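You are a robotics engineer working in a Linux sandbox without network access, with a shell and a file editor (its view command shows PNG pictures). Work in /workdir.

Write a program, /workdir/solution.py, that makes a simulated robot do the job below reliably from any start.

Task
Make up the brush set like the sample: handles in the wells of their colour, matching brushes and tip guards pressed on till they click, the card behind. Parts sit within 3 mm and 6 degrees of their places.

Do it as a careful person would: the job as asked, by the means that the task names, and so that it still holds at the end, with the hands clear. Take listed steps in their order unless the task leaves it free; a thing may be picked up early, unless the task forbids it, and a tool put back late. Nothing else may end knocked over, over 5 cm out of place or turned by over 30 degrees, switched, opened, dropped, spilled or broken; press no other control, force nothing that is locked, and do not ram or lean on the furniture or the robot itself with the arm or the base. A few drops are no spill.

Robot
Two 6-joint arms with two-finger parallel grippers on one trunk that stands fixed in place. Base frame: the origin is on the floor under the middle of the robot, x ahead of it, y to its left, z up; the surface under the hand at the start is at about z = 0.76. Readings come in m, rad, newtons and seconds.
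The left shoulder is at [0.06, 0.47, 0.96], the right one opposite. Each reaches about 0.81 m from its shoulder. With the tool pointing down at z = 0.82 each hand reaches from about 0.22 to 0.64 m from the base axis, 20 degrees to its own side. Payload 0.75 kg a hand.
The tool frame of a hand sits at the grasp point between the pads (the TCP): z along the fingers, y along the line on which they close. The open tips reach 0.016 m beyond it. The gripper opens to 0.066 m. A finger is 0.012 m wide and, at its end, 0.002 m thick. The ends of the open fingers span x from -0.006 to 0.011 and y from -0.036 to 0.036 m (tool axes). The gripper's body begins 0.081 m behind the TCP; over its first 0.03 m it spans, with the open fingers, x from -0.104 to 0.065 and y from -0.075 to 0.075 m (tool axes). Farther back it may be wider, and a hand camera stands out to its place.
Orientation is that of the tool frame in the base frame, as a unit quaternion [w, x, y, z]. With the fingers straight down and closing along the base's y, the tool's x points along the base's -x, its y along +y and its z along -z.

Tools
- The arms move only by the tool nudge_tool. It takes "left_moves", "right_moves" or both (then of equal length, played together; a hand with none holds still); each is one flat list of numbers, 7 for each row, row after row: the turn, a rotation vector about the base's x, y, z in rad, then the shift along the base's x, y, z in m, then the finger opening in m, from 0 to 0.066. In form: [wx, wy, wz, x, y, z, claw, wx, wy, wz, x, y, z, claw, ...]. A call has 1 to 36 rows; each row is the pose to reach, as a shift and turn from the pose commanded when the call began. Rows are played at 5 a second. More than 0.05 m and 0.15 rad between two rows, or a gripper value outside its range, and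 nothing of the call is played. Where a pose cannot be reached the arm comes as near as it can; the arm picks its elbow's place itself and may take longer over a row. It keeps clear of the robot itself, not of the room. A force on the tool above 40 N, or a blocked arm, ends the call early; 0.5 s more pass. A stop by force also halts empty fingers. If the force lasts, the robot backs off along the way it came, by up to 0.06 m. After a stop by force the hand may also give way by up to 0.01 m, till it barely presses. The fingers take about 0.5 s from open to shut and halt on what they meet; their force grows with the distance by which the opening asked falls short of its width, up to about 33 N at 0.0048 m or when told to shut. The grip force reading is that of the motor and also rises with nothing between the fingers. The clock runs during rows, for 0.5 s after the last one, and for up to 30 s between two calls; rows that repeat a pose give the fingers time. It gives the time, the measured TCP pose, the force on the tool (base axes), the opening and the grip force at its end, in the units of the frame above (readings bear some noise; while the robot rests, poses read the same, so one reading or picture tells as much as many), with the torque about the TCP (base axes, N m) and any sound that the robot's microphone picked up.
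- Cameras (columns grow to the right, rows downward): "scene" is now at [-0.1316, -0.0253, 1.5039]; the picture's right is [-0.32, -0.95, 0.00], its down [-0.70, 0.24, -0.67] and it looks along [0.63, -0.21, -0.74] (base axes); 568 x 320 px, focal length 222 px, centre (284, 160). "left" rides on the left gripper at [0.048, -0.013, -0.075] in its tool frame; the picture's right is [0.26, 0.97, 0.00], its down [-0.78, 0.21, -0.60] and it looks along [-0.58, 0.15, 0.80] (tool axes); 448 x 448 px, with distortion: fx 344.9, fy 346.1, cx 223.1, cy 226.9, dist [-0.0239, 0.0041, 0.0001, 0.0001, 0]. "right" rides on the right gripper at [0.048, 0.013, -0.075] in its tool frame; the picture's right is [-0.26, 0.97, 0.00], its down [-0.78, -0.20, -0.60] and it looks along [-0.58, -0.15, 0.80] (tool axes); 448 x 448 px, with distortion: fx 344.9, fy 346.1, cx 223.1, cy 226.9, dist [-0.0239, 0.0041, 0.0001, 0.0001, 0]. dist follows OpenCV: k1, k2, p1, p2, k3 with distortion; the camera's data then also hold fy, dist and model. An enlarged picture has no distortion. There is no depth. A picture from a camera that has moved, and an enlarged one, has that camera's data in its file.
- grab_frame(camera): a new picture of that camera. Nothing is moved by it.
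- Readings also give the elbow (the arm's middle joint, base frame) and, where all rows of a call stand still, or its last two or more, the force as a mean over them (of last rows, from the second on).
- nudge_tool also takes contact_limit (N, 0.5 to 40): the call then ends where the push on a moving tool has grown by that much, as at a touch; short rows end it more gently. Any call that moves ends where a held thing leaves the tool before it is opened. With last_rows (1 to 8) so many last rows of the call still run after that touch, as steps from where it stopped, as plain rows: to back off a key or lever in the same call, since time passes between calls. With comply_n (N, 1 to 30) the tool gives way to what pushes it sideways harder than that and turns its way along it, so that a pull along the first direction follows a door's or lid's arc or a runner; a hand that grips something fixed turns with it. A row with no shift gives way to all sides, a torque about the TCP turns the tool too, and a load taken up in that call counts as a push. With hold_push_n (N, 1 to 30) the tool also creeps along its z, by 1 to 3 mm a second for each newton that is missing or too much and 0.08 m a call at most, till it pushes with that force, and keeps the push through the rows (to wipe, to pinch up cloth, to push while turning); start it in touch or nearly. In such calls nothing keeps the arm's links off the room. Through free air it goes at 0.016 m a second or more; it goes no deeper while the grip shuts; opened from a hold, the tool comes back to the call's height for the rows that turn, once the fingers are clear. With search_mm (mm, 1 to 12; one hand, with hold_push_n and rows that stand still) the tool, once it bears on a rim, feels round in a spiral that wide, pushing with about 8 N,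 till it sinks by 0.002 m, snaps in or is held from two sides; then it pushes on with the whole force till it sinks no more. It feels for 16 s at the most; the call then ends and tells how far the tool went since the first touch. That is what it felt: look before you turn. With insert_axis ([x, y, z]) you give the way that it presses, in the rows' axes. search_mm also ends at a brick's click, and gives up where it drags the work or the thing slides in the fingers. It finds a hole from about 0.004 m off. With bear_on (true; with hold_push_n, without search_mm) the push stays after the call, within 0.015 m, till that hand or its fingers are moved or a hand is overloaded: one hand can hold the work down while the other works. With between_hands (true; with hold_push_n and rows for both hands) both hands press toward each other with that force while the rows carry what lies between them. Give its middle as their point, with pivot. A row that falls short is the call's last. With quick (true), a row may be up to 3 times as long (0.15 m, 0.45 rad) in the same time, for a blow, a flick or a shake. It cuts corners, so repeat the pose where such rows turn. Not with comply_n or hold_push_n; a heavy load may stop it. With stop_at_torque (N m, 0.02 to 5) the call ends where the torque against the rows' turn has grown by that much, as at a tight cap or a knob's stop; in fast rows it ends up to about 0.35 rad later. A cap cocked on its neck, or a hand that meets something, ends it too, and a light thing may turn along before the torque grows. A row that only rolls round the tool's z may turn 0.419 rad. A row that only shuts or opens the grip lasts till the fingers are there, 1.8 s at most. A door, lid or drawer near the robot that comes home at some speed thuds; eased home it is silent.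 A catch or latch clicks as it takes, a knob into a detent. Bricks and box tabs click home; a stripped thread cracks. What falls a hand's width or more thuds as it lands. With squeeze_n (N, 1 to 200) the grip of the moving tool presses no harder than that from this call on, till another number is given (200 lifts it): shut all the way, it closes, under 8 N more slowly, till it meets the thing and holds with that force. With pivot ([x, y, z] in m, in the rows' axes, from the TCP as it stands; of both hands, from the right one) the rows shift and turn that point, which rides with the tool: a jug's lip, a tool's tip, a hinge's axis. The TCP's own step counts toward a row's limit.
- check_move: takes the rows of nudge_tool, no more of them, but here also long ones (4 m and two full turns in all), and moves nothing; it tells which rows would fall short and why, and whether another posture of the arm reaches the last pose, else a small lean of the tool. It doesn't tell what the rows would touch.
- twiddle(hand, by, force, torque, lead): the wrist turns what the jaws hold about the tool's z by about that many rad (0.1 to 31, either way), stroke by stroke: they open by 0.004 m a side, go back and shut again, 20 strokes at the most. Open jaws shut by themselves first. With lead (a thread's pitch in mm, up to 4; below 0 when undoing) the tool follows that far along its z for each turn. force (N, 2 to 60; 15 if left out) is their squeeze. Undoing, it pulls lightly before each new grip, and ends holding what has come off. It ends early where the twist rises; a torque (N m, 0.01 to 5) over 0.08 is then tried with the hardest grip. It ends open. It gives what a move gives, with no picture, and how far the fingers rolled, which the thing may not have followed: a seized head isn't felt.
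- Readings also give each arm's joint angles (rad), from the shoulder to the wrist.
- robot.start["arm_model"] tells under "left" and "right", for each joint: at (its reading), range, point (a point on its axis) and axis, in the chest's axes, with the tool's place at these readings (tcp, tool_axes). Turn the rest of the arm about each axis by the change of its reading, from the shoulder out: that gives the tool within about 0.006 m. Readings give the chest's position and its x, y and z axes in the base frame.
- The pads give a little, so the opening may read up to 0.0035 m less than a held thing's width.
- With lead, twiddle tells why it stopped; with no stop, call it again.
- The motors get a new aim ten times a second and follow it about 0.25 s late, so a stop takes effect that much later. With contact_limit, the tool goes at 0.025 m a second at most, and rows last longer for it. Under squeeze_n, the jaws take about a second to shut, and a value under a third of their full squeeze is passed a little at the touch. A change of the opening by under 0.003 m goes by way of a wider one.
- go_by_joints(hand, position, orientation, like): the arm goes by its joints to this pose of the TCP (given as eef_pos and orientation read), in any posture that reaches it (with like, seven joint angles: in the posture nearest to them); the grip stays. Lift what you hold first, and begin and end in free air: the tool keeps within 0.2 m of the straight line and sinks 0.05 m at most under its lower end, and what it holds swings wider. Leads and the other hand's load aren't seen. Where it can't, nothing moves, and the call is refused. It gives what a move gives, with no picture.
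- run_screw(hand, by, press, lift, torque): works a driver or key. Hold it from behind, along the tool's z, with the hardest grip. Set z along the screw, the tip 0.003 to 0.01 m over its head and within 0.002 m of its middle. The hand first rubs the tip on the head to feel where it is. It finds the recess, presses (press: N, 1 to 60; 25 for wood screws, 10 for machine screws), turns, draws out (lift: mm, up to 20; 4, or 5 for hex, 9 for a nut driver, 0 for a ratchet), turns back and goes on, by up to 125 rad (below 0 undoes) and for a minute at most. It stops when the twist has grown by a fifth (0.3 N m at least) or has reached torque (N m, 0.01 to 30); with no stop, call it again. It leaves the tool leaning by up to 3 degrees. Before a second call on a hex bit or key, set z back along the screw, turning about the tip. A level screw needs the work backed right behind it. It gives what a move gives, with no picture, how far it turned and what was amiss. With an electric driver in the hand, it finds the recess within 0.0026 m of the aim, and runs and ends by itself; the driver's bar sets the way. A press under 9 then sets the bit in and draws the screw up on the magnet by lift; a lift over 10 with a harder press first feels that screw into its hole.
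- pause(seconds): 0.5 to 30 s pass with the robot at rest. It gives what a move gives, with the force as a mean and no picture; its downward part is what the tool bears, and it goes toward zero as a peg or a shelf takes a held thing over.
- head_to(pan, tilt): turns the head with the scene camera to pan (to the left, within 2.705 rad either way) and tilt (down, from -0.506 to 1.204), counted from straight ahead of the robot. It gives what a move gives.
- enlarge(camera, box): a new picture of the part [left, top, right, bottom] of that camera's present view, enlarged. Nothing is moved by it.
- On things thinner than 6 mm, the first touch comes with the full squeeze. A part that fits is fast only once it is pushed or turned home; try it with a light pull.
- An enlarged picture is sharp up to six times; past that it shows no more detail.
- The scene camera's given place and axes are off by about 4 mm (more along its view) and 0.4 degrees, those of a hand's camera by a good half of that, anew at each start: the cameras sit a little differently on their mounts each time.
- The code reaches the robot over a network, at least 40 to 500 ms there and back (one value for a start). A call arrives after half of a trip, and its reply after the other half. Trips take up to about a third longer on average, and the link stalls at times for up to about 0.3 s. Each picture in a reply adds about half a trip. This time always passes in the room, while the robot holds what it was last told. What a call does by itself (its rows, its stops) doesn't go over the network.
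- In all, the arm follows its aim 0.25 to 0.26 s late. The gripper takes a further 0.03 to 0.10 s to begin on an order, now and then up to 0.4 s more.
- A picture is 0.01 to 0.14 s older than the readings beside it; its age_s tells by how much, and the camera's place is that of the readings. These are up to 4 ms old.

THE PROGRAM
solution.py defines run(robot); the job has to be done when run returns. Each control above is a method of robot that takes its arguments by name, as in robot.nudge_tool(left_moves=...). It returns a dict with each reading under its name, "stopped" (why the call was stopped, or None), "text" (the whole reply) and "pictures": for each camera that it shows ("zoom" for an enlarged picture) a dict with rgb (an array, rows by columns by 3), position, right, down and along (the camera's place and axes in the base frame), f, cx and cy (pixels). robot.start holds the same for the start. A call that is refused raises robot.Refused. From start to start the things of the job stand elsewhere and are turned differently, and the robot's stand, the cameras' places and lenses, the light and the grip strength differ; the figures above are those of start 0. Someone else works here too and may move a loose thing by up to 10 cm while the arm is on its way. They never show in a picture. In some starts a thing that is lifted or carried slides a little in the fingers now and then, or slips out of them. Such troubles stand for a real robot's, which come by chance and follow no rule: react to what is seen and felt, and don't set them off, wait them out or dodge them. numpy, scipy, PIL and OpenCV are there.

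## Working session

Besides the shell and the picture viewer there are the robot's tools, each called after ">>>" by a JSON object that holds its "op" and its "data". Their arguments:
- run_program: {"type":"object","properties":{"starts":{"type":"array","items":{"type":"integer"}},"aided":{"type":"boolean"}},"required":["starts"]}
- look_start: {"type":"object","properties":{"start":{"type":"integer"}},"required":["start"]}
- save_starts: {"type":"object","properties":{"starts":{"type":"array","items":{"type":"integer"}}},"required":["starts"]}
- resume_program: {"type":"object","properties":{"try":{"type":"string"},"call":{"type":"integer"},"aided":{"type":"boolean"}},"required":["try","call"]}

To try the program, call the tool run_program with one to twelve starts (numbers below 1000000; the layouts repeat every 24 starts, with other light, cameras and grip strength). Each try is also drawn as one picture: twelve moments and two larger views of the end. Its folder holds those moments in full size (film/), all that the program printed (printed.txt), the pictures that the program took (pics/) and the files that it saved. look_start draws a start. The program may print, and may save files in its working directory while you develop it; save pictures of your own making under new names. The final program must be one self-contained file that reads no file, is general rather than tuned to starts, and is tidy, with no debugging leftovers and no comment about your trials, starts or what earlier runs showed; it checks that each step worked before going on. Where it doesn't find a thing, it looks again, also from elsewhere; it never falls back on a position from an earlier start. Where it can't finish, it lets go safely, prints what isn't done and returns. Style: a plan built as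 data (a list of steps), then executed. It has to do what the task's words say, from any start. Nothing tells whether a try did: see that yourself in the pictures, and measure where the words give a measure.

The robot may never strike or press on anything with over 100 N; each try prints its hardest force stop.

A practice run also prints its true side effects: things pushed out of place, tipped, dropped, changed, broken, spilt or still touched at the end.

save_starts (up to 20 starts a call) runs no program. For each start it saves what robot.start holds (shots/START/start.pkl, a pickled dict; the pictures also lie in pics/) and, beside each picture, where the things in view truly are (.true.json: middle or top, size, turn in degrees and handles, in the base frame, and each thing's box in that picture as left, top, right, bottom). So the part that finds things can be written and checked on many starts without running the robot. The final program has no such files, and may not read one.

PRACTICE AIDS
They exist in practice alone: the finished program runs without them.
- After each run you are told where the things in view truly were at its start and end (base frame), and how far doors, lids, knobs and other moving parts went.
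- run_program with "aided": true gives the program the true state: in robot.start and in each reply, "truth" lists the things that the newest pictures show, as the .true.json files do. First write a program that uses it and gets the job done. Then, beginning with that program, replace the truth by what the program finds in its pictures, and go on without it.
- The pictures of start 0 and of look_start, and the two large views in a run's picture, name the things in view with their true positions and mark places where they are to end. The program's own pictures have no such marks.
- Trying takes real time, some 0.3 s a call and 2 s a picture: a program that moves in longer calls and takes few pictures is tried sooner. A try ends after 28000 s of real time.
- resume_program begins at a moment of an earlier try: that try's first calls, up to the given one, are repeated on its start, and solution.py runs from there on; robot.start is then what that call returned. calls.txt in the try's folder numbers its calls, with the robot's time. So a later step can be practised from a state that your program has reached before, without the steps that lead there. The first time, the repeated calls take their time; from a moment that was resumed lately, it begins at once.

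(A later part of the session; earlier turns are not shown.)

```bash
cd /workdir && cat src/l_plan.py src/j_job.py
```

```text
# ---------------------------------------------------------------- the plan

class Job(CardFitter):

    def all_fitted(self, kind):
        return all(part.fitted for part in self.parts.values() if part.kind == kind)

    def recover(self):
        """After a setback: takes stock of what the hands hold and gets them out of harm's way."""
        part, self.at_work = self.at_work, None
        if part:
            part.troubles += 1
        for arm in self.arms.values():
            arm.lose_aim()
            if arm.held and not arm.grips:
                arm.held[0].pose, arm.held = self.pose_of(arm.held[0]), None
            if not arm.held and arm.opening == 0:
                arm.grip(arm.width + 0.016)
            if norm(arm.target - PARK) > 0.2:
                self.back_off(arm, (UP if arm.held else -arm.pose[:3, 2]) * RISE)
            if arm.held and arm.held[0].troubles % 3 == 0:
                self.put_away(arm)

    def put_away(self, arm):
        """Leaves what a hand holds on a bare spot or, if it cannot stand there, where it was taken."""
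        if arm.held[0].kind in ("handle", "guard"):
            with suppress(Setback):
                self.set_aside(arm)
        if arm.held:
            self.put_back(arm)

    def put_back(self, arm):
        """Feels the held part back into the place that it was taken from."""
        home, q = arm.taken_at
        tool = home @ inverse(arm.held[1])
        self.travel(arm, reach(arm, shifted(tool, UP * RISE), q))
        for aside in (0, 1.5, -1.5, 3, -3, 4.5, -4.5):
            aim = shifted(tool, tool[:3, 1] * aside * MM)
            arm.settle(shifted(aim, UP * 0.018))
            arm.glide(shifted(aim, UP * 0.007), 0.1)
            self.state(arm, "back")
            if (arm.pose - tool)[2, 3] < 0.011:
                break
        with suppress(Stopped):
            arm.glide(aim, 0.15, contact_limit=12)
        self.let_go(arm)

    def leave_off(self):
        """Ends with empty hands that are clear of the work."""
        for arm in self.arms.values():
            for _ in range(3):
                try:
                    if arm.held:
                        self.put_away(arm)
                    self.park(arm)
                except Exception as trouble:
                    print(trouble)
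                    arm.lose_aim()


Step = namedtuple("Step", "task act is_done arguments")

PLAN = [
    Step("learn where the hands truly are", Job.calibrate_arms, lambda job: job.calibrated, ()),
    Step("put the handles into the wells of their colour", Job.fit_next, Job.all_fitted, ("handle",)),
    Step("press the brushes into the handles", Job.fit_next, Job.all_fitted, ("brush",)),
    Step("press the tip guards onto the brushes", Job.fit_next, Job.all_fitted, ("guard",)),
    Step("stand the card in the slot behind them", Job.fit_card, lambda job: job.card.fitted, ()),
]
MOST_ACTS, MOST_SETBACKS = 80, 16


def steps_left(job):
    return [step for step in PLAN if not step.is_done(job, *step.arguments)]


def run(robot):
    """Works through the plan. After each step and each setback it looks anew at what is left to do."""
    job, step, setbacks, shaken = Job(robot), None, 0, False
    for _ in range(MOST_ACTS):
        try:
            if shaken:
                shaken = False
                job.recover()
            if step not in steps_left(job):
                job.survey()
                if not steps_left(job):
                    break
                step = steps_left(job)[0]
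            step.act(job, *step.arguments)
        except Exception as trouble:
            print(trouble)
            step, setbacks, shaken = None, setbacks + 1, True
            if setbacks >= MOST_SETBACKS:
                break
    job.leave_off()
    for step in steps_left(job):
        print("not done:", step.task)
# ---------------------------------------------------------------- handles, brushes and guards

# Grips, the best first: the height on the part, how far beyond the TCP the pads take it, the angle
# between fingers and axis, and a cost. The last ones, with the very tips, suit a part that lies.
GRIPS = {
    "handle": ((68, 4, 15, 0), (68, 4, 25, 0.2), (68, 4, 5, 0.2), (68, 4, 35, 1), (68, 4, 45, 2.5),
               (68, 9, 51, 3.5), (66, 9.5, 60, 4), (64, 8.5, 75, 5), (64, 7.5, 90, 6),
               (35, 9, 65, 7), (35, 7.5, 90, 7), (35, 9, 115, 7)),
    "brush": ((28, 7, 60, 0), (28, 7, 52, 0.5), (28, 7, 68, 0.7),
              (26, 10, 62, 1.5), (25, 11.7, 68, 2.5), (25, 11.2, 78, 3.5), (21.5, 11.5, 72, 4),
              (21.5, 12, 88, 4.5), (21.5, 12, 110, 7)),
    "guard": ((11, 10, 30, 0), (11, 10, 20, 0.2), (11, 10, 40, 0.4), (11, 10, 50, 1.5), (11, 10, 65, 3),
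              (9, 12.7, 68, 4), (9, 13.2, 55, 4.5), (9, 11.7, 82, 5), (7, 11.7, 98, 7), (6, 12.7, 115, 7)),
}
ROOMS = ((0.016, 0), (0.009, 2.5), (0.0055, 6))      # how much wider than a part the fingers open, and a cost
ENTRY = {"handle": 0.006, "brush": 0.0055, "guard": 0.004}      # so deep, a part is past the rim
PRESSES = {"handle": (4,), "brush": (5, 9, 13, 17), "guard": (3, 6, 10)}
BEARING_ERROR = 0.35 * MM
CAPTURE = 1.8 * MM          # from so far beside a mouth, the chamfers lead a part in
HEADINGS = np.arange(-180, 180, 10) * DEG
BACK, RISE = 0.055, 0.035
DETOUR = 4.0          # the cost of setting a part down and taking it anew

Carry = namedtuple("Carry", "cost arm part posture room rest", defaults=[None] * 5)


def best_aim(bias, spread, misses):
    """Where a mouth is the likeliest to be met, by an estimate and by the aims that have missed it."""
    places = bias + grid((-0.008,) * 2, (0.00825,) * 2, 0.5 * MM, 0)[..., :2]
    odds = (1 + ((places - bias) @ np.linalg.inv(spread) * (places - bias)).sum(-1) / 3) ** -2.5
    for miss in misses:
        odds *= 1 - 0.9 * np.exp(-(np.linalg.norm(places - miss, axis=-1) / CAPTURE) ** 4)
    return places.reshape(-1, 2)[cv2.GaussianBlur(odds, (0, 0), 1.5).argmax()]


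class Fitter(Survey):

    # -- choosing a way

    def stances_for(self, arm, part, pose, held, room=ROOMS[0][0]):
        """Rated postures that have the part, held that way, at a pose, in any turn about its axis.

        Where a part has given trouble more than once, each try favours other turns.
        """
        tools = [pose @ level(0, 0, 0, heading) @ inverse(held) for heading in HEADINGS]
        floor = min(pose[2, 3] if upright(pose) else part.middle(pose)[2] - part.radius, BOARD) - MM
        solids = self.solids(arm, [part, self.near_seat(part, pose, 0.02) and self.base(part)], floor, PARK)
        near = arm.target if arm.held else np.array([0, 0, 0, 0, 0.5, 0])
        whim = np.clip(part.troubles - 1, 0, 2) * (1 + np.cos(3 * HEADINGS + 2.4 * part.troubles))
        return sorted(((cost + 0.25 * norm((q - near)[3:]) + whim[index], q) for cost, index, q in
                       stances(arm, tools, solids, 2 * part.radius + room, BACK, RISE)), key=cost_of)

    def carry_for(self, part, start, goal, limit):
        """The easiest way to bring a part from one pose to another, if it costs under limit."""
        best = Carry(limit)
        for arm, (height, depth, tilt, cost) in product(self.arms.values(), GRIPS[part.kind]):
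            if cost < best.cost and (upright(start) or tilt > 50):
                axes = tool_axes(0, tilt * DEG)
                held = inverse(frame(axes, UP * height * MM - axes @ (PAD_MIDDLE, 0, depth * MM)))
                for (leaving, _), (room, tight) in product(self.stances_for(arm, part, goal, held)[:1], ROOMS):
                    if cost + leaving + tight < best.cost:
                        for taking, q in self.stances_for(arm, part, start, held, room)[:1]:
                            best = min(best, Carry(cost + leaving + tight + taking, arm, part, q, room), key=cost_of)
        return best

    def rests(self, part, standing):
        """Poses in which a part may stand, or else lie, on the bare spots."""
        if standing:
            poses = [level(*spot) for spot in self.spots if part.kind != "brush"]
        else:
            poses = [lying(part, yaw * DEG) for yaw in (180, 135, 225, 90, 270, 45, 315, 0)]
            poses = [shifted(pose, (spot - part.middle(pose)) * (1, 1, 0)) for spot in self.spots for pose in poses]
        spheres, things = part.spheres(), self.things([part])
        return [pose for pose in poses if gaps(things, carry(pose, spheres[None, :, :3]), spheres[:, 3]) > 5 * MM]

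    def detour(self, part, rest, limit):
        """The easiest way to bring a part to a rest, with the cost of fitting it from there."""
        second = self.carry_for(part, rest, self.seat(part), limit - DETOUR)
        first = self.carry_for(part, part.pose, rest, limit - DETOUR - second.cost)
        return first._replace(cost=first.cost + second.cost + DETOUR, rest=rest) if first.arm else Carry(limit)

    def choose(self, parts):
        """The easiest way to fit one of some parts, at once or by way of a bare spot; or None."""
        best = Carry(45.0)
        for part in parts:
            best = min(best, self.carry_for(part, part.pose, self.seat(part), best.cost), key=cost_of)
        for (standing, good_enough), part in product(((True, DETOUR + 2.5), (False, DETOUR + 16)), parts):
            if best.cost > good_enough and self.carry_for(part, part.pose, part.pose, 2 * best.cost).arm:
                for rest in self.rests(part, standing):
                    if best.cost > good_enough and norm((part.pose - rest)[:2, 3]) > 0.03:
                        best = min(best, self.detour(part, rest, best.cost), key=cost_of)
        self.note("plan", best.arm and best.part.name, best.arm and best.arm.side, best.cost, best.posture, best.room, best.rest is not None and best.rest[:3, 2:].T)
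        return best if best.arm else None

    # -- taking and leaving

    def rest_on_floor(self, part):
        """Uses that a loose, upright part stands either on a board or on the table."""
        floor = min((BOARD, TABLE), key=lambda z: abs(z - part.pose[2, 3]))
        if upright(part.pose) and abs(floor - part.pose[2, 3]) < 8 * MM:
            gain = part.spread[:, 2] / (part.spread[2, 2] + (1.5 * MM) ** 2)
            part.pose = twisted(part.pose, gain * (floor - part.pose[2, 3]))
            part.spread = part.spread - np.outer(gain, part.spread[2])

    def grasp(self, arm, part, q, room):
        tool = arm.forward(q)
        grasp, back = inverse(part.pose) @ tool, -tool[:3, 2]
        self.travel(arm, arm.posture_near(shifted(tool, back * BACK), q), 2 * part.radius + room + MM)
        if self.sight(arm, part, upright_spread(4 * MM, MM, 0.5 * DEG)) < 0.6 and not part.troubles:
            raise Setback(f"the {part.name} does not look as it should")
        self.rest_on_floor(part)
        arm.settle(shifted(part.pose @ grasp, back * 0.014), back, 1.2 * MM, 3)
        self.sight(arm, part, upright_spread(0.5 * MM, 0.5 * MM, 0.2 * DEG))
        self.note_socket(part)
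        arm.glide(part.pose @ grasp, 0.2)
        self.state(arm, "at")
        self.shut_on(arm, part)

    def shut_on(self, arm, part):
        arm.grip(0)
        self.state(arm, "shut")
        self.check_grip(arm, part)
        arm.held, arm.taken_at = (part, inverse(arm.pose) @ part.pose), (part.pose, arm.target)
        part.sunk = 0.0

    def lift(self, arm):
        arm.glide(shifted(arm.forward(arm.target), UP * RISE), 0.3)
        self.state(arm, "up")

    def let_go(self, arm, room=0.014, back=BACK):
        part, held = arm.held
        part.pose, part.spread = arm.pose @ held, upright_spread(1.5 * MM, 2 * MM, DEG)
        arm.rest()
        arm.play([arm.target] * 2)
        arm.grip(2 * part.radius + room)
        arm.held = None
        self.back_off(arm, -arm.forward(arm.target)[:3, 2] * back)

    def back_off(self, arm, by):
        """Moves a hand by a shift, or by as much of it as the arm can reach."""
        for share in (1, 0.6, 0.3):
            way = arm.line(arm.target, shifted(arm.forward(arm.target), by * share))
            if way:
                return arm.follow(way, 0.5)

    def set_down(self, arm, rest, q):
        """Leaves the held part at rest on a board or, if it meets none there, on the table."""
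        part = arm.held[0]
        tool = axis_onto(arm.forward(q), arm.held[1], rest)
        self.travel(arm, reach(arm, shifted(tool, UP * 0.025), q))
        self.sight_held(arm)
        for lower in (0, BOARD - TABLE):
            arm.glide(axis_onto(tool, arm.held[1], shifted(rest, -UP * (lower + 4.5 * MM))), 0.12)
            self.state(arm, "down")
            if (rest - arm.pose @ arm.held[1])[2, 3] < lower + 2.3 * MM:
                break
        self.let_go(arm)
        self.sight(arm, part, 0)

    # -- lining a held part up with its mouth

    def stand_off(self, arm, q, points, seen):
        """A posture near q from which the hand's camera sees some points past what the hand holds."""
        (part, held), tool, eye = arm.held, arm.forward(q), self.eye(arm.side)
        away = unit((tool[:3, 0] - tool[:3, 2]) * [1, 1, 0])
        solids, load, rated = self.solids(arm), self.load(arm), [(1.5, q)]
        for shift in [away * a + tool[:3, 1] * b + UP * c for a in (0, 0.03, 0.06, 0.1)
                      for b in (0, -0.025, 0.025, -0.045, 0.045) for c in (0, 0.04)]:
            further = arm.posture_near(shifted(tool, shift), q)
            if further is not None and clearance(arm, further, solids, arm.width, load) > 8 * MM:
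                there = arm.forward(further)
                eye.pose = there @ arm.mount
                view = self.screened(eye.behind(finger_bodies(there, arm.width) + part.bodies(there @ held)),
                                     points.mean(0), [part, *seen])
                hidden = 1 - view.shows(view.project(points), 10).mean()
                rated.append((hidden + 4 * norm(shift) + 0.3 * norm(further - q), further))
        return min(rated, key=cost_of)[1]

    def sight_mouth(self, arm, pic, doubt):
        """Measures, in a picture from a hand's camera, what the part in that hand goes on."""
        part = arm.held[0]
        if part.kind == "handle":
            self.move_stand(self.fit_stand(pic))
        else:
            self.sight(arm, self.base(part), upright_spread(doubt, doubt / 3, 0.1 * DEG), pic)

    def bring(self, arm, q):
        """Brings the held part over its mouth, with a look at that on the way."""
        part, tool = arm.held[0], arm.forward(q)

        def hover(gap):
            return reach(arm, axis_onto(tool, arm.held[1], shifted(self.mouth(part), UP * gap)), q)

        if part.kind != "guard":
            rim = (circle(0.02, (0, 0, 0), 12) if part.kind == "handle" else
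                   np.vstack([circle(0.013, (0, 0, z), 6) for z in (-0.03, 0, 0.01)]))
            self.travel(arm, self.stand_off(arm, hover(0.02), carry(self.mouth(part), rim), [self.base(part)]))
            pic = self.picture(arm.side)
            self.sight_held(arm, pic)
            self.sight_mouth(arm, pic, 2.5 * MM)
        self.travel(arm, hover(0.012))
        pic = self.picture(arm.side) if part.kind == "brush" else None
        self.sight_held(arm, pic)
        if pic:
            with suppress(Setback):
                self.sight_mouth(arm, pic, 0.4 * MM)

    def watch_post(self, arm, spread, shunned):
        """Where the other hand sees a held part and its base from the side that tells the most.

        Returns the posture and the direction across that view, or None.
        """
        (part, held), watcher = arm.held, self.other(arm)
        pose, well, eye = arm.pose @ held, self.stand @ level(*WELLS[part.colour]), self.eye(watcher.side)
        own = [p for p in self.parts.values() if p.colour == part.colour and p.fitted] + [part]
        marks = [carry(pose, np.vstack([circle(part.radius, (0, 0, z), 8) for z in (0.002, 0.012)])),
                 carry(well, np.vstack([circle(0.01, (0, 0, z), 8) for z in (0, 0.025, 0.05)]))]
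        rated = []
        for cost, q in self.viewpoints(watcher, (pose[:3, 3] + well[:3, 3]) / 2 + UP * 0.01, 0.3,
                                       range(-70, 71, 10), (30, 45, 60)):
            tool = watcher.forward(q)
            eye.pose = tool @ watcher.mount
            view = eye.behind(finger_bodies(tool, FULL_OPEN) + hand_bodies(arm.pose)
                              + [near_finger(arm, eye.pose[:3, 3])])
            shown = [self.screened(view, m.mean(0), own).shows(view.project(m), 10).mean() for m in marks]
            across = unit(np.cross(UP, pose[:3, 3] - eye.pose[:3, 3]))[:2]
            after = np.linalg.inv(np.linalg.inv(spread) + np.outer(across, across) / BEARING_ERROR ** 2)
            if shown[0] > 0.35 and shown[1] > 0.6 and all(abs(across @ way) < np.cos(7 * DEG) for way in shunned):
                rated.append((np.sqrt(np.trace(after)) / MM + 0.1 * cost + 0.03 * norm(q - watcher.target)
                              - 0.3 * sum(shown), q, across))
        return min(rated, key=cost_of)[1:] if rated else None

    def watch(self, arm, bias, spread):
        """Measures with the other hand's camera how far a held part is beside its base's axis.

        Returns the updated bias, which is added to the mouth's place, and its spread; or None.
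        """
        (part, held), side = arm.held, self.other(arm).side
        well, loose = level(*WELLS[part.colour]), upright_spread(3 * MM, 2 * MM, 0.7 * DEG)
        if part.kind == "handle":
            base = self.fit_stand(self.picture(side)) @ well
        else:
            handle = self.parts["handle", part.colour]
            pic = self.picture(side, carry(self.stand @ well, [(0, 0, -0.02), (0, 0, 0.09)]), 4)
            found = self.fit(pic, self.stem(part.colour), handle.pose, loose, handle.sunk)
            if not found:
                raise Setback(f"the {handle.name} is not where it was")
            base = found.pose
        pose = arm.pose @ held
        pic = self.picture(side, part.surround(pose, 0.018), 4)
        eye = pic.pose[:3, 3]
        seen = self.fit(pic, part, pose, loose, 0, [near_finger(arm, eye)])
        if not seen or seen.share < 0.55:
            return None
        across = unit(np.cross(base[:3, 2], base[:3, 3] - eye))
        beside = across @ (seen.pose[:3, 3] - eye)
        surprise = across @ (pose - self.mouth(part))[:3, 3] - across[:2] @ bias - beside
        gain = spread @ across[:2] / (across[:2] @ spread @ across[:2] + BEARING_ERROR ** 2)
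        self.note("watch", across[:2] * 10, "beside", beside / MM, "surprise", surprise / MM, (bias + gain * surprise) / MM)
        return bias + gain * surprise, spread - np.outer(gain, across[:2] @ spread)

    # -- putting it in

    def sunk(self, arm):
        """How far the held part has gone into its mouth."""
        part, held = arm.held
        return (self.mouth(part) - arm.pose @ held)[2, 3]

    def enter(self, arm, over):
        """Lowers the held part by steps; tells whether it goes in rather than bears on the rim."""
        kind = arm.held[0].kind
        for depth in ENTRY[kind] + np.array([0, 3, 6]) * MM:
            arm.glide(over(-depth), 0.1)
            self.state(arm, "enter")
            if self.sunk(arm) > ENTRY[kind]:
                if SEATS[kind][2] - self.sunk(arm) > 3 * MM:
                    arm.glide(over(-SEATS[kind][2]), 0.15)
                    self.state(arm, "down")
                return True
            if self.sunk(arm) < depth - 3.5 * MM and arm.reading("contact_force")[2] > 5:
                break
        return False

    def press_home(self, arm, clicks):
        """Presses the held part down, harder and harder till it clicks."""
        part = arm.held[0]
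        for force in PRESSES[part.kind]:
            if self.link.clicks == clicks:
                arm.press(force, self.seat(part)[:3, 3])
                self.state(arm, f"press {force}")
        arm.press(0, self.seat(part)[:3, 3])

    def narrow_down(self, arm, bias, spread, shunned):
        """Lets the other hand watch from several sides, till the way to the mouth is known well enough."""
        for _ in range(4):
            post = self.watch_post(arm, spread, shunned) if np.trace(spread) > (0.9 * MM) ** 2 else None
            if post is None:
                break
            self.travel(self.other(arm), post[0], FULL_OPEN, 0.025)
            seen = self.watch(arm, bias, spread)
            if seen:
                bias, spread = seen
            else:
                shunned.append(post[1])
        return bias, spread

    def insert(self, arm, q):
        """Puts the held part into its mouth; each miss makes it look again and aim elsewhere."""
        part, tool, misses, shunned = arm.held[0], arm.forward(q), [], []
        bias, spread = np.zeros(2), np.eye(2) * (2.5 * MM if part.kind == "guard" else 0.5 * MM) ** 2

        def over(gap):
            return axis_onto(tool, arm.held[1], shifted(self.mouth(part), np.r_[aim, gap]))

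        self.bring(arm, q)
        clicks = self.link.clicks
        for attempt in range(8):
            bias, spread = self.narrow_down(arm, bias, spread, shunned)
            aim = best_aim(bias, spread, misses)
            arm.settle(over(0.004), UP, 0.8 * MM, 7)
            self.state(arm, "over")
            misses.append((arm.pose @ arm.held[1] - self.mouth(part))[:2, 3])
            try:
                if self.enter(arm, over):
                    self.press_home(arm, clicks)
            except Stopped:
                self.check_grip(arm, part)
            if self.sunk(arm) > WELL_DEPTH - 5 * MM if part.kind == "handle" else self.link.clicks > clicks:
                return self.leave_fitted(arm)
            arm.glide(over(0.014), 0.3)
            self.sight_held(arm)
            spread = spread + np.eye(2) * (0.4 * MM * min(attempt + 1, 3)) ** 2
        raise Setback(f"the {part.name} does not go in")

    def leave_fitted(self, arm):
        """Lets a part go in its place and looks whether it stays there."""
        part = arm.held[0]
        part.fitted, part.sunk = True, HIDDEN_WHEN_FITTED[part.kind]
        self.let_go(arm)
        self.sight(arm, part, 0)
        self.note("fitted", part.name, twist_to(self.seat(part), part.pose) / UNITS)
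        if not self.near_seat(part, part.pose, 0.008):
            raise Setback(f"the {part.name} did not stay in its place")

    def set_aside(self, arm, planned=None):
        """Leaves the held part in a planned rest or else in the first one that the hand can get at."""
        part, held = arm.held
        for rest in [planned] * (planned is not None) + self.rests(part, True) + self.rests(part, False):
            for _, q in self.stances_for(arm, part, rest, held)[:1]:
                return self.set_down(arm, rest, q)
        raise Setback(f"the {arm.side} hand cannot bring the {part.name} anywhere")

    def deliver(self, arm, rest):
        """Brings the held part into its place or, if that is planned or has to be, to a bare spot."""
        part, held = arm.held
        direct = self.stances_for(arm, part, self.seat(part), held)
        if rest is None and direct and direct[0][0] < 30:
            self.insert(arm, direct[0][1])
        else:
            self.set_aside(arm, rest)

    def fit_next(self, kind):
        """Does the next thing toward having all parts of a kind in their places."""
        arm, rest = self.holder(), None
        if arm is None:
            loose = self.loose([kind])
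            known = [part for part in loose if part.pose is not None]
            plan = self.choose([part for part in known if not part.doubtful])
            if plan is None:
                if any(part.doubtful for part in known):
                    return self.inspect(next(part for part in known if part.doubtful))
                if len(known) < len(loose):
                    return self.search([part for part in loose if part.pose is None])
                known[0].troubles += 1
                raise Setback(f"no hand can get at the {known[0].name}")
            arm, rest, self.at_work = plan.arm, plan.rest, plan.part
            self.park(self.other(arm))
            self.grasp(arm, plan.part, plan.posture, plan.room)
            if kind != "handle" and self.near_seat(plan.part, plan.part.pose, 0.005):
                self.press_home(arm, self.link.clicks)
                return self.leave_fitted(arm)
            self.lift(arm)
        self.at_work = arm.held[0]
        self.sight_held(arm)
        self.deliver(arm, rest)
```

```bash
cd /workdir && cat src/a_geometry.py src/b_arm.py
```

```text
import copy
from collections import namedtuple
from contextlib import suppress
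from itertools import product

import numpy as np
import cv2
from scipy.optimize import least_squares
from scipy.spatial.transform import Rotation

MM = 0.001
DEG = np.pi / 180
UP = np.array([0.0, 0.0, 1.0])
UNITS = np.repeat([MM, DEG], 3)


class Setback(Exception):
    """A step did not work out and may be tried again."""


class Stopped(Setback):
    """An arm did not get to the end of its move."""


# ---------------------------------------------------------------- geometry

def norm(v):
    return float(np.linalg.norm(v))


def unit(v):
    return np.asarray(v, float) / max(norm(v), 1e-12)


def wrap(angle):
    return (angle + np.pi) % (2 * np.pi) - np.pi


def turn(vector):
    return cv2.Rodrigues(np.asarray(vector, float))[0]


def turn_of(matrix):
    return Rotation.from_matrix(matrix).as_rotvec()


def turn_between(a, b):
    """The shortest rotation vector that takes direction a to direction b."""
    axis = np.cross(a, b)
    return unit(axis) * np.arctan2(norm(axis), np.dot(a, b))


def about(axis, angle):
    """Rotation matrices about a coordinate axis, for an angle or an array of them."""
    angle = np.asarray(angle, float)
    i, j = (axis + 1) % 3, (axis + 2) % 3
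    out = np.zeros(angle.shape + (3, 3))
    out[..., axis, axis] = 1
    out[..., i, i] = out[..., j, j] = np.cos(angle)
    out[..., j, i] = np.sin(angle)
    out[..., i, j] = -np.sin(angle)
    return out


def frame(rotation=np.eye(3), place=(0, 0, 0)):
    out = np.eye(4)
    out[:3, :3], out[:3, 3] = rotation, place
    return out


def level(x, y, z, yaw=0.0):
    return frame(about(2, yaw), (x, y, z))


def yaw_of(pose):
    return float(np.arctan2(pose[1, 0], pose[0, 0]))


def inverse(pose):
    return frame(pose[:3, :3].T, -pose[:3, :3].T @ pose[:3, 3])


def carry(pose, points):
    return np.asarray(points, float) @ pose[:3, :3].T + pose[:3, 3]


def shifted(pose, by):
    return frame(pose[:3, :3], pose[:3, 3] + by)


def twisted(pose, twist):
    """The pose shifted by twist[:3] and turned about its own origin by twist[3:]."""
    return frame(turn(twist[3:]) @ pose[:3, :3], pose[:3, 3] + twist[:3])


def twist_to(pose, goal):
    return np.r_[goal[:3, 3] - pose[:3, 3], turn_of(goal[:3, :3] @ pose[:3, :3].T)]


def tool_axes(heading, tilt, flipped=False):
    """Fingers down, then swung by tilt to point toward heading; they close level."""
    return (about(2, heading) @ about(1, -tilt) @ np.diag([-1.0, 1.0, -1.0])
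            @ about(2, np.pi * flipped))


# ---------------------------------------------------------------- the arms

JOINTS = [0, 1, 3, 4, 5, 6]          # of the seven readings, the third is no joint
UPPER_ARM, ELBOW_BEND, FOREARM, HAND = 0.3059, 0.1974, 0.3, 0.1997
DEAD_BAND = np.array([5, 12, 6, 5, 7, 5]) * 1e-3     # rad that friction holds each joint
LAG = np.array([3.5, 12, 5.5, 4, 4.5, 3]) * 1e-3      # rad that it stops short of its aim
STIFFNESS = np.array([100, 265, 227, 20, 110, 10])    # N m for each rad that a joint is off its aim
STRAIGHT = 0.035          # with the wrist bent by less, a pose does not tell how the forearm is rolled
FULL_OPEN = 0.066


class Arm:
    """Kinematics and driver of one arm. Poses are true ones: readings plus joint offsets."""

    def __init__(self, link, side):
        model = link.start["arm_model"][side]
        self.link, self.side = link, side
        self.sign = 1 if side == "right" else -1
        self.shoulder = np.add(model["point"][1], link.reply["chest position"])
        self.limits = np.array(model["range"])[JOINTS]
        self.offsets = np.zeros(6)
        self.mount_error = np.zeros(6)
        self.given_mount = inverse(self.read_pose) @ given_pose(link.start["pictures"][side])
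        self.opening = min(self.width, FULL_OPEN)
        self.held = None          # a part and its pose in the tool frame
        self.taken_at = None      # that part's pose and the arm's posture when it was taken
        self.rest()
        self.commanded, self.synced = self.read_pose, False

    def reading(self, name):
        return self.link.reply[f"{self.side}_{name}"]

    @property
    def read_joints(self):
        return np.array(self.reading("joint angles"))[JOINTS]

    @property
    def read_pose(self):
        rotation = Rotation.from_quat(np.roll(self.reading("orientation"), -1))
        return frame(rotation.as_matrix(), self.reading("eef_pos"))

    @property
    def width(self):
        return self.reading("grip_width")

    @property
    def grips(self):
        """Whether the fingers are shut on something."""
        return self.opening == 0 and self.width > 0.8 * MM

    @property
    def joints(self):
        return self.read_joints + self.offsets

    @property
    def pose(self):
        return self.correction(self.read_joints, self.offsets) @ self.read_pose

    @property
    def mount(self):
        return self.given_mount @ twisted(np.eye(4), self.mount_error)

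    def correction(self, read_joints, offsets):
        return self.forward(read_joints + offsets) @ inverse(self.forward(read_joints))

    def chain(self, q):
        """Elbow, wrist and tool pose for joint angles, or for an array of them."""
        q = np.asarray(q, float)
        swing = about(2, self.sign * q[..., 0])
        elbow = self.shoulder + (swing @ about(1, q[..., 1] + ELBOW_BEND))[..., 2] * UPPER_ARM
        fore = swing @ about(1, q[..., 1] + q[..., 2])
        wrist = elbow + fore[..., 2] * FOREARM
        tool = np.zeros(q.shape[:-1] + (4, 4))
        tool[..., :3, :3] = (fore @ about(2, self.sign * q[..., 3]) @ about(1, q[..., 4])
                             @ about(2, self.sign * q[..., 5]))
        tool[..., :3, 3] = wrist + tool[..., :3, 2] * HAND
        tool[..., 3, 3] = 1
        return elbow, wrist, tool

    def forward(self, q):
        return self.chain(q)[2]

    def postures(self, pose):
        """The joint angles, within their limits, that give a tool pose."""
        reach = pose[:3, 3] - pose[:3, 2] * HAND - self.shoulder
        span = norm(reach)
        if not 0.05 < span < UPPER_ARM + FOREARM - 2 * MM:
            return []
        swing = np.arctan2(reach[1], reach[0])
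        at_shoulder = np.arccos((UPPER_ARM ** 2 + span ** 2 - FOREARM ** 2) / (2 * UPPER_ARM * span))
        at_elbow = np.arccos((UPPER_ARM ** 2 + FOREARM ** 2 - span ** 2) / (2 * UPPER_ARM * FOREARM))
        upper = np.arccos(reach[2] / span) - at_shoulder
        fore = upper + np.pi - at_elbow
        m = (about(2, swing) @ about(1, fore)).T @ pose[:3, :3]
        out = []
        for s in (1, -1):
            q = np.array([self.sign * swing, upper - ELBOW_BEND, fore - upper + ELBOW_BEND,
                          self.sign * np.arctan2(s * m[1, 2], s * m[0, 2]),
                          s * np.arccos(np.clip(m[2, 2], -1, 1)),
                          self.sign * np.arctan2(s * m[2, 1], -s * m[2, 0])])
            if self.allows(q):
                out.append(q)
        return out

    def allows(self, q):
        read = q - self.offsets
        return np.all((read > self.limits[:, 0] + 0.06) & (read < self.limits[:, 1] - 0.06))

    def posture_near(self, pose, near):
        found = self.postures(pose)
        return min(found, key=lambda q: norm(q - near)) if found else None

    def line(self, q, goal, step=0.01):
        """Postures along the straight way from posture q to a tool pose, or None."""
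        start = self.forward(q)
        twist = twist_to(start, goal)
        count = int(max(norm(twist[:3]) / step, norm(twist[3:]) / 0.08)) + 1
        out = []
        for i in range(1, count + 1):
            following = self.posture_near(twisted(start, twist * i / count), q)
            if following is None or np.abs(following - q).max() > 0.4:
                return None
            out.append(following)
            q = following
        return out

    def jacobian(self, q):
        poses = self.forward(q + np.vstack([np.zeros(6), np.eye(6) * 1e-5]))
        return np.array([twist_to(poses[0], pose) for pose in poses[1:]]).T / 1e-5

    def aim_for(self, q):
        """The pose to command so that the arm, for all its sag and friction, rests in posture q."""
        elbow, wrist, _ = self.chain(q)
        sag = np.zeros(6)
        sag[1] = 0.043 * norm((wrist - self.shoulder)[:2])
        sag[2] = 0.022 * norm((wrist - elbow)[:2])
        aim = q - self.offsets - sag + LAG * self.sense + self.trim + self.push
        aim[4] = np.copysign(max(abs(aim[4]), STRAIGHT), aim[4])
        return self.forward(aim)

    def play(self, postures, pushes=None, **options):
        """Plays postures as rows, with further rows between them where steps are too long."""
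        aims = [self.commanded]
        for i, q in enumerate(postures):
            self.sense = np.clip(self.sense + 4 * (q - self.target) / DEAD_BAND, -1, 1)
            self.target, self.push = q, self.push if pushes is None else pushes[i]
            twist = twist_to(aims[-1], self.aim_for(q))
            count = int(max(norm(twist[:3]) / 0.048, norm(twist[3:]) / 0.145)) + 1
            aims += [twisted(aims[-1], twist * k / count) for k in range(1, count + 1)]
        for first in range(1, len(aims), 36):
            rows = []
            for aim in aims[first:first + 36]:
                twist = twist_to(self.commanded, aim)
                rows += [*twist[3:], *twist[:3], self.opening]
            reply = self.link.call("nudge_tool", **{f"{self.side}_moves": [float(x) for x in rows]},
                                   **options)
            self.commanded = aim
            if reply["stopped"]:
                self.lose_aim()
                raise Stopped(f"the {self.side} arm was stopped: {reply['stopped']}")
            if "out of reach" in reply["text"] and norm(twist_to(self.read_pose, aim) / UNITS) > 20:
                self.lose_aim()
                raise Stopped(f"the {self.side} arm could not follow")
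        if np.abs(self.joints - self.target).max() > 0.5:
            self.lose_aim()
            raise Stopped(f"the {self.side} arm has taken another posture")

    def rest(self):
        """Takes the posture that the arm is in for the one that it should be in."""
        self.target, (self.trim, self.sense, self.push) = self.joints, np.zeros((3, 6))

    def lose_aim(self):
        """After a move that ended early, guesses the commanded pose from where the arm is."""
        self.rest()
        self.commanded, self.synced = self.aim_for(self.target), False

    def follow(self, way, speed=1.0, **options):
        """Moves through a list of postures, easing in and out; speed 1 is the fastest."""
        way = np.vstack([self.target, way])
        way = np.vstack([np.linspace(a, b, int(np.abs(b - a).max() / 0.04) + 1, endpoint=False)
                         for a, b in zip(way, way[1:])] + [way[-1]])
        poses = self.forward(way)
        steps = np.abs([twist_to(a, b) for a, b in zip(poses, poses[1:])])
        effort = np.max([np.linalg.norm(steps[:, :3], axis=1) / 0.04,
                         np.linalg.norm(steps[:, 3:], axis=1) / 0.12,
                         np.abs(np.diff(way, axis=0)).max(1) / 0.13], 0) / speed
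        effort *= 1 + (np.abs(way[1:, 4] - self.offsets[4]) < 4 * STRAIGHT)
        done = np.r_[0, np.cumsum(effort + 1e-9)]
        count = int(done[-1]) + 2
        pace = np.minimum(1, np.minimum(np.arange(1, count + 1), np.arange(count, 0, -1)) / 2)
        marks = np.cumsum(pace) / pace.sum() * done[-1]
        self.play(np.array([np.interp(marks, done, joint) for joint in way.T]).T, **options)

    def glide(self, pose, speed=0.4, **options):
        way = self.line(self.target, pose)
        if way is None:
            raise Setback(f"the {self.side} arm cannot go straight there")
        self.follow(way, speed, **options)

    def settle(self, pose, back=UP, tolerance=0.6 * MM, tries=5):
        """Comes to a pose from one side, with a better aim each time, till it rests there.

        Every joint arrives the way that it turns when the tool goes on from there, so that
        friction holds it back by the same amount each time and in the move that follows.
        """
        q = self.posture_near(pose, self.target)
        if q is None:
            raise Setback(f"out of the {self.side} arm's reach")
        jacobian = self.jacobian(q)
        lead = np.linalg.solve(jacobian, np.r_[back * 0.007, 0, 0, 0])
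        lead = np.where(lead < 0, -1, 1) * np.maximum(np.abs(lead), 1.4 * DEAD_BAND)
        if norm(self.forward(self.target)[:3, 3] - pose[:3, 3]) > 0.025:
            self.glide(self.forward(q + lead), 0.6)
        for attempt in range(tries):
            self.play([q + lead * share for share in (1, 1, 0.6, 0.25, 0, 0)])
            miss = twist_to(self.pose, pose)
            self.link.trace("settle", self.side, attempt, -miss[:3] / MM, (self.joints - q) * 1e3, self.trim * 1e3, np.sign(lead))
            if norm(miss[:3] - 0.7 * back * (miss[:3] @ back)) < tolerance:
                break
            self.trim = self.trim + np.linalg.solve(jacobian, miss) * max(0.3, 0.6 / (attempt + 1))

    def press(self, force, point):
        """Presses straight down at a point with so many newtons, by aiming beyond the posture."""
        load = np.array([0, 0, -force])
        lever = point - self.forward(self.target)[:3, 3]
        push = self.jacobian(self.target).T @ np.r_[load, np.cross(lever, load)] / STIFFNESS
        steps = int(abs(push[1] - self.push[1]) / 0.009) + 1
        pushes = [*np.linspace(self.push, push, steps + 1)[1:], push]
        self.play([self.target] * len(pushes), pushes)

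    def grip(self, opening, **options):
        self.opening = float(np.clip(opening, 0, FULL_OPEN))
        self.play([self.target] * 3, **options)

    def jump(self, q):
        """Goes to a posture by the joints; this also makes the commanded pose known."""
        self.rest()
        aim = self.aim_for(q)
        self.link.call("go_by_joints", hand=self.side, position=aim[:3, 3].tolist(),
                       orientation=np.roll(Rotation.from_matrix(aim[:3, :3]).as_quat(), 1).tolist(),
                       like=np.insert(q - self.offsets, 2, 0.0).tolist())
        self.commanded, self.target, self.synced = aim, q, True


class Link:
    """The robot, with its newest readings."""

    def __init__(self, robot):
        self.robot, self.start, self.reply = robot, robot.start, robot.start
        self.clicks = 0

    def trace(self, *what):
        pass

    def call(self, name, **arguments):
        try:
            reply = getattr(self.robot, name)(**arguments)
        except self.robot.Refused as refusal:
            raise Setback(f"{name} was refused: {refusal}") from None
        if "left_eef_pos" in reply:
            self.reply = reply
        self.clicks += any(f"heard: {sound}" in reply["text"] for sound in ("snap", "click"))
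        return reply
```

```bash
cd /workdir && cat src/c_vision.py src/d_stand.py
```

```text
# ---------------------------------------------------------------- pictures

COLOURS = ("red", "yellow", "green", "blue")
PALEST = 0.35          # the least vividness that a glossy surface has


def given_pose(data):
    left, _, right = np.linalg.svd(np.array([data["right"], data["down"], data["along"]], float).T)
    return frame(left @ right, data["position"])


def vividness(rgb, colour):
    """How strongly pixels show a colour; above 1 they have it for sure."""
    r, g, b = np.moveaxis(np.asarray(rgb, np.float32), -1, 0)
    if colour == "red":
        return np.minimum((r - g) / (0.4 * r + 4), (r - b) / (0.42 * r + 4)) * (g - b < 0.27 * (r - b))
    if colour == "yellow":
        return (g - b) / (0.46 * g + 5) * ((g > 0.57 * r) & (g < 1.05 * r))
    if colour == "green":
        return np.minimum(g - r, g - b) / (0.2 * g + 4)
    if colour == "blue":
        return np.minimum((b - r) / (0.28 * b + 4), (b - g) / (0.17 * b + 3))
    return np.minimum((b - r) / (0.2 * b + 4), (g - r) / (0.15 * g + 1))      # the card's dark blue band


class Picture:
    def __init__(self, data, pose):
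        self.rgb = np.ascontiguousarray(data["rgb"], np.uint8)
        self.values = self.rgb.astype(np.float32)
        self.size = np.array(self.rgb.shape[1::-1])
        self.given, self.pose = given_pose(data), pose
        self.focal = np.array([data["f"], data.get("fy", data["f"])], float)
        self.centre = np.array([data["cx"], data["cy"]], float)
        self.dist = np.array(data.get("dist", np.zeros(2)), float)
        self.masks = {}
        self.covered = np.zeros(self.rgb.shape[:2], np.uint8)

    def project(self, points):
        local = carry(inverse(self.pose), points)
        flat = local[..., :2] / np.maximum(local[..., 2:], 0.01)
        r2 = np.minimum((flat ** 2).sum(-1, keepdims=True), 1.5)
        return flat * (1 + self.dist[0] * r2 + self.dist[1] * r2 ** 2) * self.focal + self.centre

    def rays(self, pixels):
        flat = bent = (np.asarray(pixels, float) - self.centre) / self.focal
        for _ in range(3):
            r2 = (flat ** 2).sum(-1, keepdims=True)
            flat = bent / (1 + self.dist[0] * r2 + self.dist[1] * r2 ** 2)
        return np.concatenate([flat, np.ones_like(r2)], -1) @ self.pose[:3, :3].T

    def at_height(self, pixels, z):
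        rays, eye = self.rays(pixels), self.pose[:3, 3]
        return eye + rays * (z - eye[2]) / np.minimum(rays[..., 2:], -1e-3)

    def shows(self, pixels, border=2):
        inside = np.clip(pixels, border, self.size - 1 - border)
        return np.all(inside == pixels, -1) & (self.at(self.covered, inside) == 0)

    def at(self, layer, pixels):
        """The values of an array of the picture's size at the nearest pixels."""
        nearest = np.clip(np.round(pixels).astype(int), 0, self.size - 1)
        return layer[nearest[..., 1], nearest[..., 0]]

    def behind(self, bodies):
        """The picture with convex bodies, each a set of points, marked as covering it."""
        out = copy.copy(self)
        out.covered = self.covered.copy()
        for points in bodies:
            pixels = np.clip(self.project(points), -5000, 5000).astype(np.int32)
            if carry(inverse(self.pose), points)[:, 2].min() > 0:
                cv2.fillConvexPoly(out.covered, cv2.convexHull(pixels), 1)
        return out

    def sample(self, pixels):
        pixels = pixels.astype(np.float32)
        return cv2.remap(self.values, pixels[..., 0], pixels[..., 1], cv2.INTER_LINEAR,
                         borderMode=cv2.BORDER_REPLICATE)

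    def mask(self, colour):
        if colour not in self.masks:
            self.masks[colour] = vividness(cv2.GaussianBlur(self.values, (0, 0), 0.6), colour) > 1
        return self.masks[colour]

    def scale(self, point):
        """Pixels to a metre at a point."""
        return self.focal[0] / max((point - self.pose[:3, 3]) @ self.pose[:3, 2], 0.02)

    def edges(self, pixels, normals, colour, reach, gloss):
        """How far along each outward normal the colour ends, and where it was found to.

        A shiny rim may hide the colour for the last gloss pixels. With no colour, any edge will do.
        """
        steps = np.arange(-2 * int(reach + gloss + 3), 2 * int(reach + 3) + 1) / 2
        profile = self.sample(pixels[:, None] + normals[:, None] * steps[:, None])
        slope = np.linalg.norm(np.roll(profile, -1, 1) - np.roll(profile, 1, 1), axis=-1)
        score = slope * (np.abs(steps) <= reach)
        if colour:
            vivid = vividness(profile, colour)
            coloured = vivid > np.clip(0.7 * np.percentile(vivid, 90, axis=1, keepdims=True), PALEST, 1)
            score *= np.any([np.roll(coloured, k, 1) for k in range(4, 5 + int(2 * gloss))], 0)
            score *= ~np.roll(coloured, -4, 1)
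        else:
            score = np.minimum(score, 30 + 0.05 * score) * (slope >= np.maximum(np.roll(slope, 1, 1), np.roll(slope, -1, 1)))
            slope = np.minimum(slope, 30 + 0.05 * slope)
        best = (score / (1 + (steps / reach) ** 2)).argmax(1)
        rows = np.arange(len(best))[:, None]
        around = np.clip(best[:, None] + np.arange(-3, 4), 0, len(steps) - 1)
        peak = score[rows[:, 0], best]
        weights = np.maximum(slope[rows, around] - 0.4 * peak[:, None], 0) + 1e-9
        return (weights * steps[around]).sum(1) / weights.sum(1), peak > 8


def circle(radius, centre, count=48):
    angles = np.arange(count) * 2 * np.pi / count
    return np.c_[np.cos(angles), np.sin(angles), 0 * angles] * radius + centre


def fit_edges(pic, pose, spread, borders, first_reach=2.5 * MM):
    """Fits a pose to colour edges.

    spread is the covariance of the pose's twist; borders(pic, pose) lists (colour, points,
    next points), each pair a short piece of edge with the colour on its right in the picture.
    Returns the pose, the picture's information about it and the share of the edges that fit.
    """
    prior, start = np.linalg.inv(spread), pose
    information, share = np.zeros((6, 6)), 0.0
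    scale = pic.scale(pose[:3, 3])
    for least, span in ((4, first_reach), (3, 1.2 * MM), (2, 0.6 * MM), (2, 0.5 * MM)):
        reach = max(least, span * scale)
        points, normals, targets, count = [], [], [], 0
        for colour, here, there in borders(pic, pose):
            pixels = pic.project(carry(pose, here))
            along = pic.project(carry(pose, there)) - pixels
            normal = along[:, ::-1] * [1, -1] / (np.linalg.norm(along, axis=1, keepdims=True) + 1e-9)
            pixels, here = pixels + along / 2, (here + there) / 2
            seen = pic.shows(pixels, 4)
            if seen.any():
                offset, found = pic.edges(pixels[seen], normal[seen], colour, reach, 0.7 * MM * scale)
                points.append(here[seen][found])
                normals.append(normal[seen][found])
                targets.append((pixels[seen] + normal[seen] * offset[:, None])[found])
                count += int(seen.sum())
        if sum(map(len, points)) < 10:
            return start, np.zeros((6, 6)), 0.0
        points, normals, targets = np.vstack(points), np.vstack(normals), np.vstack(targets)
        noise = max(0.35, reach / 5)
        swell, unsure = 0.0, 0.3 + 0.06 * MM * scale       # blur and gloss shift all edges alike
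        for _ in range(4):
            world = carry(pose, points)
            pixels = pic.project(world)
            miss = ((targets - pixels) * normals).sum(1)
            push = np.stack([((pic.project(world + d) - pixels) * normals).sum(1) / 1e-5
                             for d in np.eye(3) * 1e-5], 1)
            rows = np.c_[push, np.cross(world - pose[:3, 3], push)]
            weights = 1 / (1 + ((miss - swell) / (1.5 * noise)) ** 2) ** 2 / (4 * noise ** 2)
            total, alike = weights.sum() + unsure ** -2, weights @ rows
            swell = weights @ miss / total
            information = rows.T @ (rows * weights[:, None]) - np.outer(alike, alike) / total
            pull = rows.T @ (weights * (miss - swell)) + prior @ twist_to(pose, start)
            pose = twisted(pose, np.linalg.solve(information + prior, pull))
        share = float((np.abs(miss) < max(0.9, 0.3 * MM * scale)).sum() / count)
    return pose, information, share


def likely_shifts(pic, pose, spread, point, most):
    """A grid of the shifts in the picture that a point of an unsure pose may have.

    Also returns how unlikely each is, and the matrix that turns a shift into the pose's twist.
    """
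    push = (pic.project(point + np.eye(3) * 1e-5) - pic.project(point)).T / 1e-5
    push = push @ np.c_[np.eye(3), -np.cross(np.eye(3), point - pose[:3, 3])]
    seen = push @ spread @ push.T + 4 * np.eye(2)
    span = np.minimum(3.5 * np.sqrt(np.diag(seen)), most).astype(int)
    shifts = np.stack(np.meshgrid(*(np.arange(-s, s + 1) for s in span)), -1)
    return shifts, (shifts @ np.linalg.inv(seen) * shifts).sum(-1), spread @ push.T @ np.linalg.inv(seen)


def line_up(pic, pose, spread, colour, outlines, hiding=()):
    """Shifts a pose till its outlines in the picture cover the likeliest patch of its colour.

    The bodies in hiding lie in front of it and shift with it.
    """
    points, pixels = (np.vstack(v) for v in zip(*outlines))
    middle = carry(pose, points.mean(0))
    shifts, costs, twists = likely_shifts(pic, pose, spread, middle, 250)
    band = int(max(2, 2.5 * MM * pic.scale(middle)))
    corner = np.floor(pixels.min(0)).astype(int) - band
    if np.ptp(pixels, axis=0).max() > 2 * pic.size.max():
        return pose
    shape = np.zeros(np.ceil(pixels.max(0) - corner).astype(int)[::-1] + band + 1, np.uint8)
    for _, outline in outlines:
        cv2.fillConvexPoly(shape, np.round(outline - corner).astype(np.int32), 1)
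    template = 2.0 * shape - cv2.dilate(shape, np.ones((2 * band + 1,) * 2))
    for body in hiding:
        cv2.fillConvexPoly(template, cv2.convexHull((pic.project(body) - corner).astype(np.int32)), 0)
    span = shifts[-1, -1]
    votes = ((pic.mask(colour) - 0.35) * (pic.covered == 0)).astype(np.float32)
    window = cv2.warpAffine(votes, np.c_[np.eye(2), span - corner],
                            tuple(int(v) for v in np.array(shape.shape[::-1]) + 2 * span))
    match = cv2.matchTemplate(window, template.astype(np.float32), cv2.TM_CCORR) / shape.sum()
    return twisted(pose, twists @ shifts.reshape(-1, 2)[(match - 0.015 * costs).argmax()])


def snap_to_edges(pic, poses, spread, borders):
    """Of some poses, each free to shift across the picture, the one whose borders lie on edges best."""
    blurred, best = cv2.GaussianBlur(pic.values, (0, 0), 1.0), (-np.inf, poses[0])
    slopes = np.stack([cv2.Sobel(blurred, cv2.CV_32F, *order) / 8 for order in ((1, 0), (0, 1))], -1)
    for rank, pose in enumerate(poses):
        (_, here, there), = borders(pic, pose)
        pixels = pic.project(carry(pose, here))
        normals = (pic.project(carry(pose, there)) - pixels)[:, ::-1] * [1, -1]
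        shown = pic.shows(pixels, 4)
        if shown.sum() > 20:
            pixels, normals = pixels[shown], normals[shown] / np.linalg.norm(normals[shown], axis=1)[:, None]
            shifts, costs, twists = likely_shifts(pic, pose, spread, carry(pose, here.mean(0)), 35)
            shifts, costs = shifts.reshape(-1, 2), costs.ravel()
            across = np.linalg.norm((pic.at(slopes, pixels + shifts[:, None]) * normals[:, None]).sum(-1), axis=-1)
            match = np.minimum(across / 8, 1).mean(1) - 0.01 * costs - 0.002 * rank
            if match.max() > best[0]:
                best = match.max(), twisted(pose, twists @ shifts[match.argmax()])
    return best[1]


def spread_of(shift, turns):
    return np.diag(np.r_[np.ones(3) * shift, np.ones(3) * turns] ** 2)


# ---------------------------------------------------------------- the stand

TABLE, BOARD = 0.76, 0.769
STAND_TOP = TABLE + 0.036
WELLS = {colour: np.array([(i - 1.5) * 0.048, 0.0, 0.0]) for i, colour in enumerate(COLOURS)}
WELL_DEPTH, SLOT_DEPTH = 0.028, 0.021
SLOT_Y, LEDGE = 0.032, 0.007          # the slot lies in a ledge below the top, against the step
RING_OUTER, RING_INNER = 0.0175, 0.0107

# The outline of a fingertip as its hand's camera sees it: in the tool frame, with y from the pad.
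FINGERTIP = np.array([(-5.6, 0.9, 2), (-1.05, -0.25, 16), (8.7, -0.25, 16), (8.7, 2.1, 16), (11.6, 8.05, 2)]) * MM
BETWEEN_TIPS = np.array([4, 0, 16]) * MM


def ring_borders(empty=COLOURS):
    def borders(pic, pose):
        out = []
        for colour in COLOURS:
            outer = circle(RING_OUTER * 1.002, WELLS[colour])[::-1]
            out.append((colour, outer, np.roll(outer, -1, 0)))
            if colour in empty:
                hole = circle(RING_INNER * 1.002, WELLS[colour])
                out.append((colour, hole, np.roll(hole, -1, 0)))
        return out
    return borders


def ring_centres(pic, colour):
    """Middles of the closed rings of a colour, taken to lie at the height of the stand. Gloss may pale them."""
    vivid, out = vividness(cv2.GaussianBlur(pic.values, (0, 0), 0.6), colour), []
    for least in (1, 0.6, 0.35):
        contours, tree = cv2.findContours(np.uint8(vivid > least), cv2.RETR_CCOMP, cv2.CHAIN_APPROX_NONE)
        for i, contour in enumerate(contours):
            if tree[0, i, 3] >= 0 and len(contour) >= 8:
                rim = pic.at_height(contour[:, 0], STAND_TOP)
                centre = rim.mean(0)
                radii = np.linalg.norm(rim - centre, axis=1)
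                if (0.008 < radii.mean() < 0.015 and radii.std() < 0.25 * radii.mean()
                        and all(norm(centre - known) > 0.01 for known in out)):
                    out.append(centre)
    return out


def find_empty_stand(pic):
    """Pose of the stand from its open rings, with the picture's information, or None."""
    rings = [(colour, centre) for colour in COLOURS for centre in ring_centres(pic, colour)]
    best = []
    for i, (first, a) in enumerate(rings):
        for second, b in rings[i + 1:]:
            gap = WELLS[second][0] - WELLS[first][0]
            if gap > 0 and 0.8 < norm(b - a) / gap < 1.25:
                row = [(colour, c) for colour, c in rings
                       if norm(a + (b - a) * (WELLS[colour][0] - WELLS[first][0]) / gap - c) < 0.008]
                best = max(best, row, key=len)
    if len(best) < 2:
        return None
    local, seen = np.array([WELLS[colour] for colour, _ in best]), np.array([c for _, c in best])
    along = seen[-1] - seen[0]
    pose = level(0, 0, 0, np.arctan2(along[1], along[0]))
    pose[:3, 3] = (seen - carry(pose, local)).mean(0)
    pixels, loose = pic.project(seen), np.repeat([0.03, 4 * DEG], 3)
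    pose = twisted(pose, least_squares(
        lambda x: np.r_[(pic.project(carry(twisted(pose, x), local)) - pixels).ravel(), x / loose],
        np.zeros(6), x_scale=loose).x)
    pose, information, share = fit_edges(pic, pose, np.diag(loose ** 2), ring_borders())
    return (pose, information) if share > 0.4 else None


def find_fingertips(arm, pic):
    """Where the middle between the open fingertips lies in the frame of the hand's camera, or None."""
    paths = []
    for side in (1, -1):
        corners = ((FINGERTIP + (0, FULL_OPEN / 2, 0)) * (1, side, 1))[::side]
        paths += [np.linspace(a + 0.08 * (b - a), b - 0.08 * (b - a), 12)
                  for a, b in zip(corners, corners[1:]) if norm(b - a) > 5 * MM]
    outline = [(None, np.vstack([path[:-1] for path in paths]), np.vstack([path[1:] for path in paths]))]
    pic, spread = copy.copy(pic), spread_of(2.5 * MM, 0.05 * DEG)
    pic.pose, pic.covered = arm.given_mount, np.zeros_like(pic.covered)
    pose = snap_to_edges(pic, [np.eye(4)], spread, lambda *_: outline)
    pose, _, share = fit_edges(pic, pose, spread, lambda *_: outline, 1.5 * MM)
    return carry(inverse(pic.pose) @ pose, BETWEEN_TIPS) if share > 0.53 else None


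def calibrate(arms, sightings, tips):
    """Joint offsets, camera mount errors and the stand's pose from sightings of the stand.

    A sighting is (camera, joint readings, the camera's given pose, the stand's pose in the
    camera's frame, the whitening matrix of that pose's twist); tips lists for each hand
    where its camera has seen the fingertips.
    Returns the errors by camera, the stand's pose and the worst misfit.
    """
    hand_spread = np.r_[np.array([2, 1, 1, 3, 3, 4]) * DEG, [2.5 * MM] * 3, [0.25 * DEG] * 3]
    spread = np.r_[hand_spread, hand_spread, 4 * MM, 4 * MM, 8 * MM, [0.4 * DEG] * 3]
    first = sightings[0][2] @ sightings[0][3]

    def stand_of(x):
        return level(first[0, 3] + x[30], first[1, 3] + x[31], STAND_TOP, yaw_of(first) + x[32])

    def errors_of(x):
        return {"left": x[:12], "right": x[12:24], "scene": x[24:30]}

    def misfits(x):
        out = []
        for camera, joints, given, seen, whiten in sightings:
            own = errors_of(x)[camera]
            eye = given @ twisted(np.eye(4), own[-6:])
            if camera != "scene":
                eye = arms[camera].correction(joints, own[:6]) @ eye
            out.append(whiten @ twist_to(seen, inverse(eye) @ stand_of(x)))
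        return np.array(out)

    def tip_misfits(x):
        return [(carry(arms[side].given_mount @ twisted(np.eye(4), errors_of(x)[side][6:]), np.median(seen, 0))
                 - BETWEEN_TIPS) / (0.35 * MM) for side, seen in tips.items() if seen]

    x = least_squares(lambda x: np.r_[misfits(x).ravel(), np.ravel(tip_misfits(x)), x[:30] / spread],
                      np.zeros(33), x_scale=0.01, method="lm").x
    return errors_of(x), stand_of(x), float(np.linalg.norm(misfits(x), axis=1).max())


def sighting(camera, joints, pic, pose, information):
    to_camera = np.kron(np.eye(2), pic.pose[:3, :3].T)
    spread = np.linalg.inv(information + np.eye(6)) + spread_of(0.4 * MM, 0.15 * DEG)
    whiten = np.linalg.cholesky(np.linalg.inv(to_camera @ spread @ to_camera.T)).T
    return camera, joints, pic.given, inverse(pic.pose) @ pose, whiten
```

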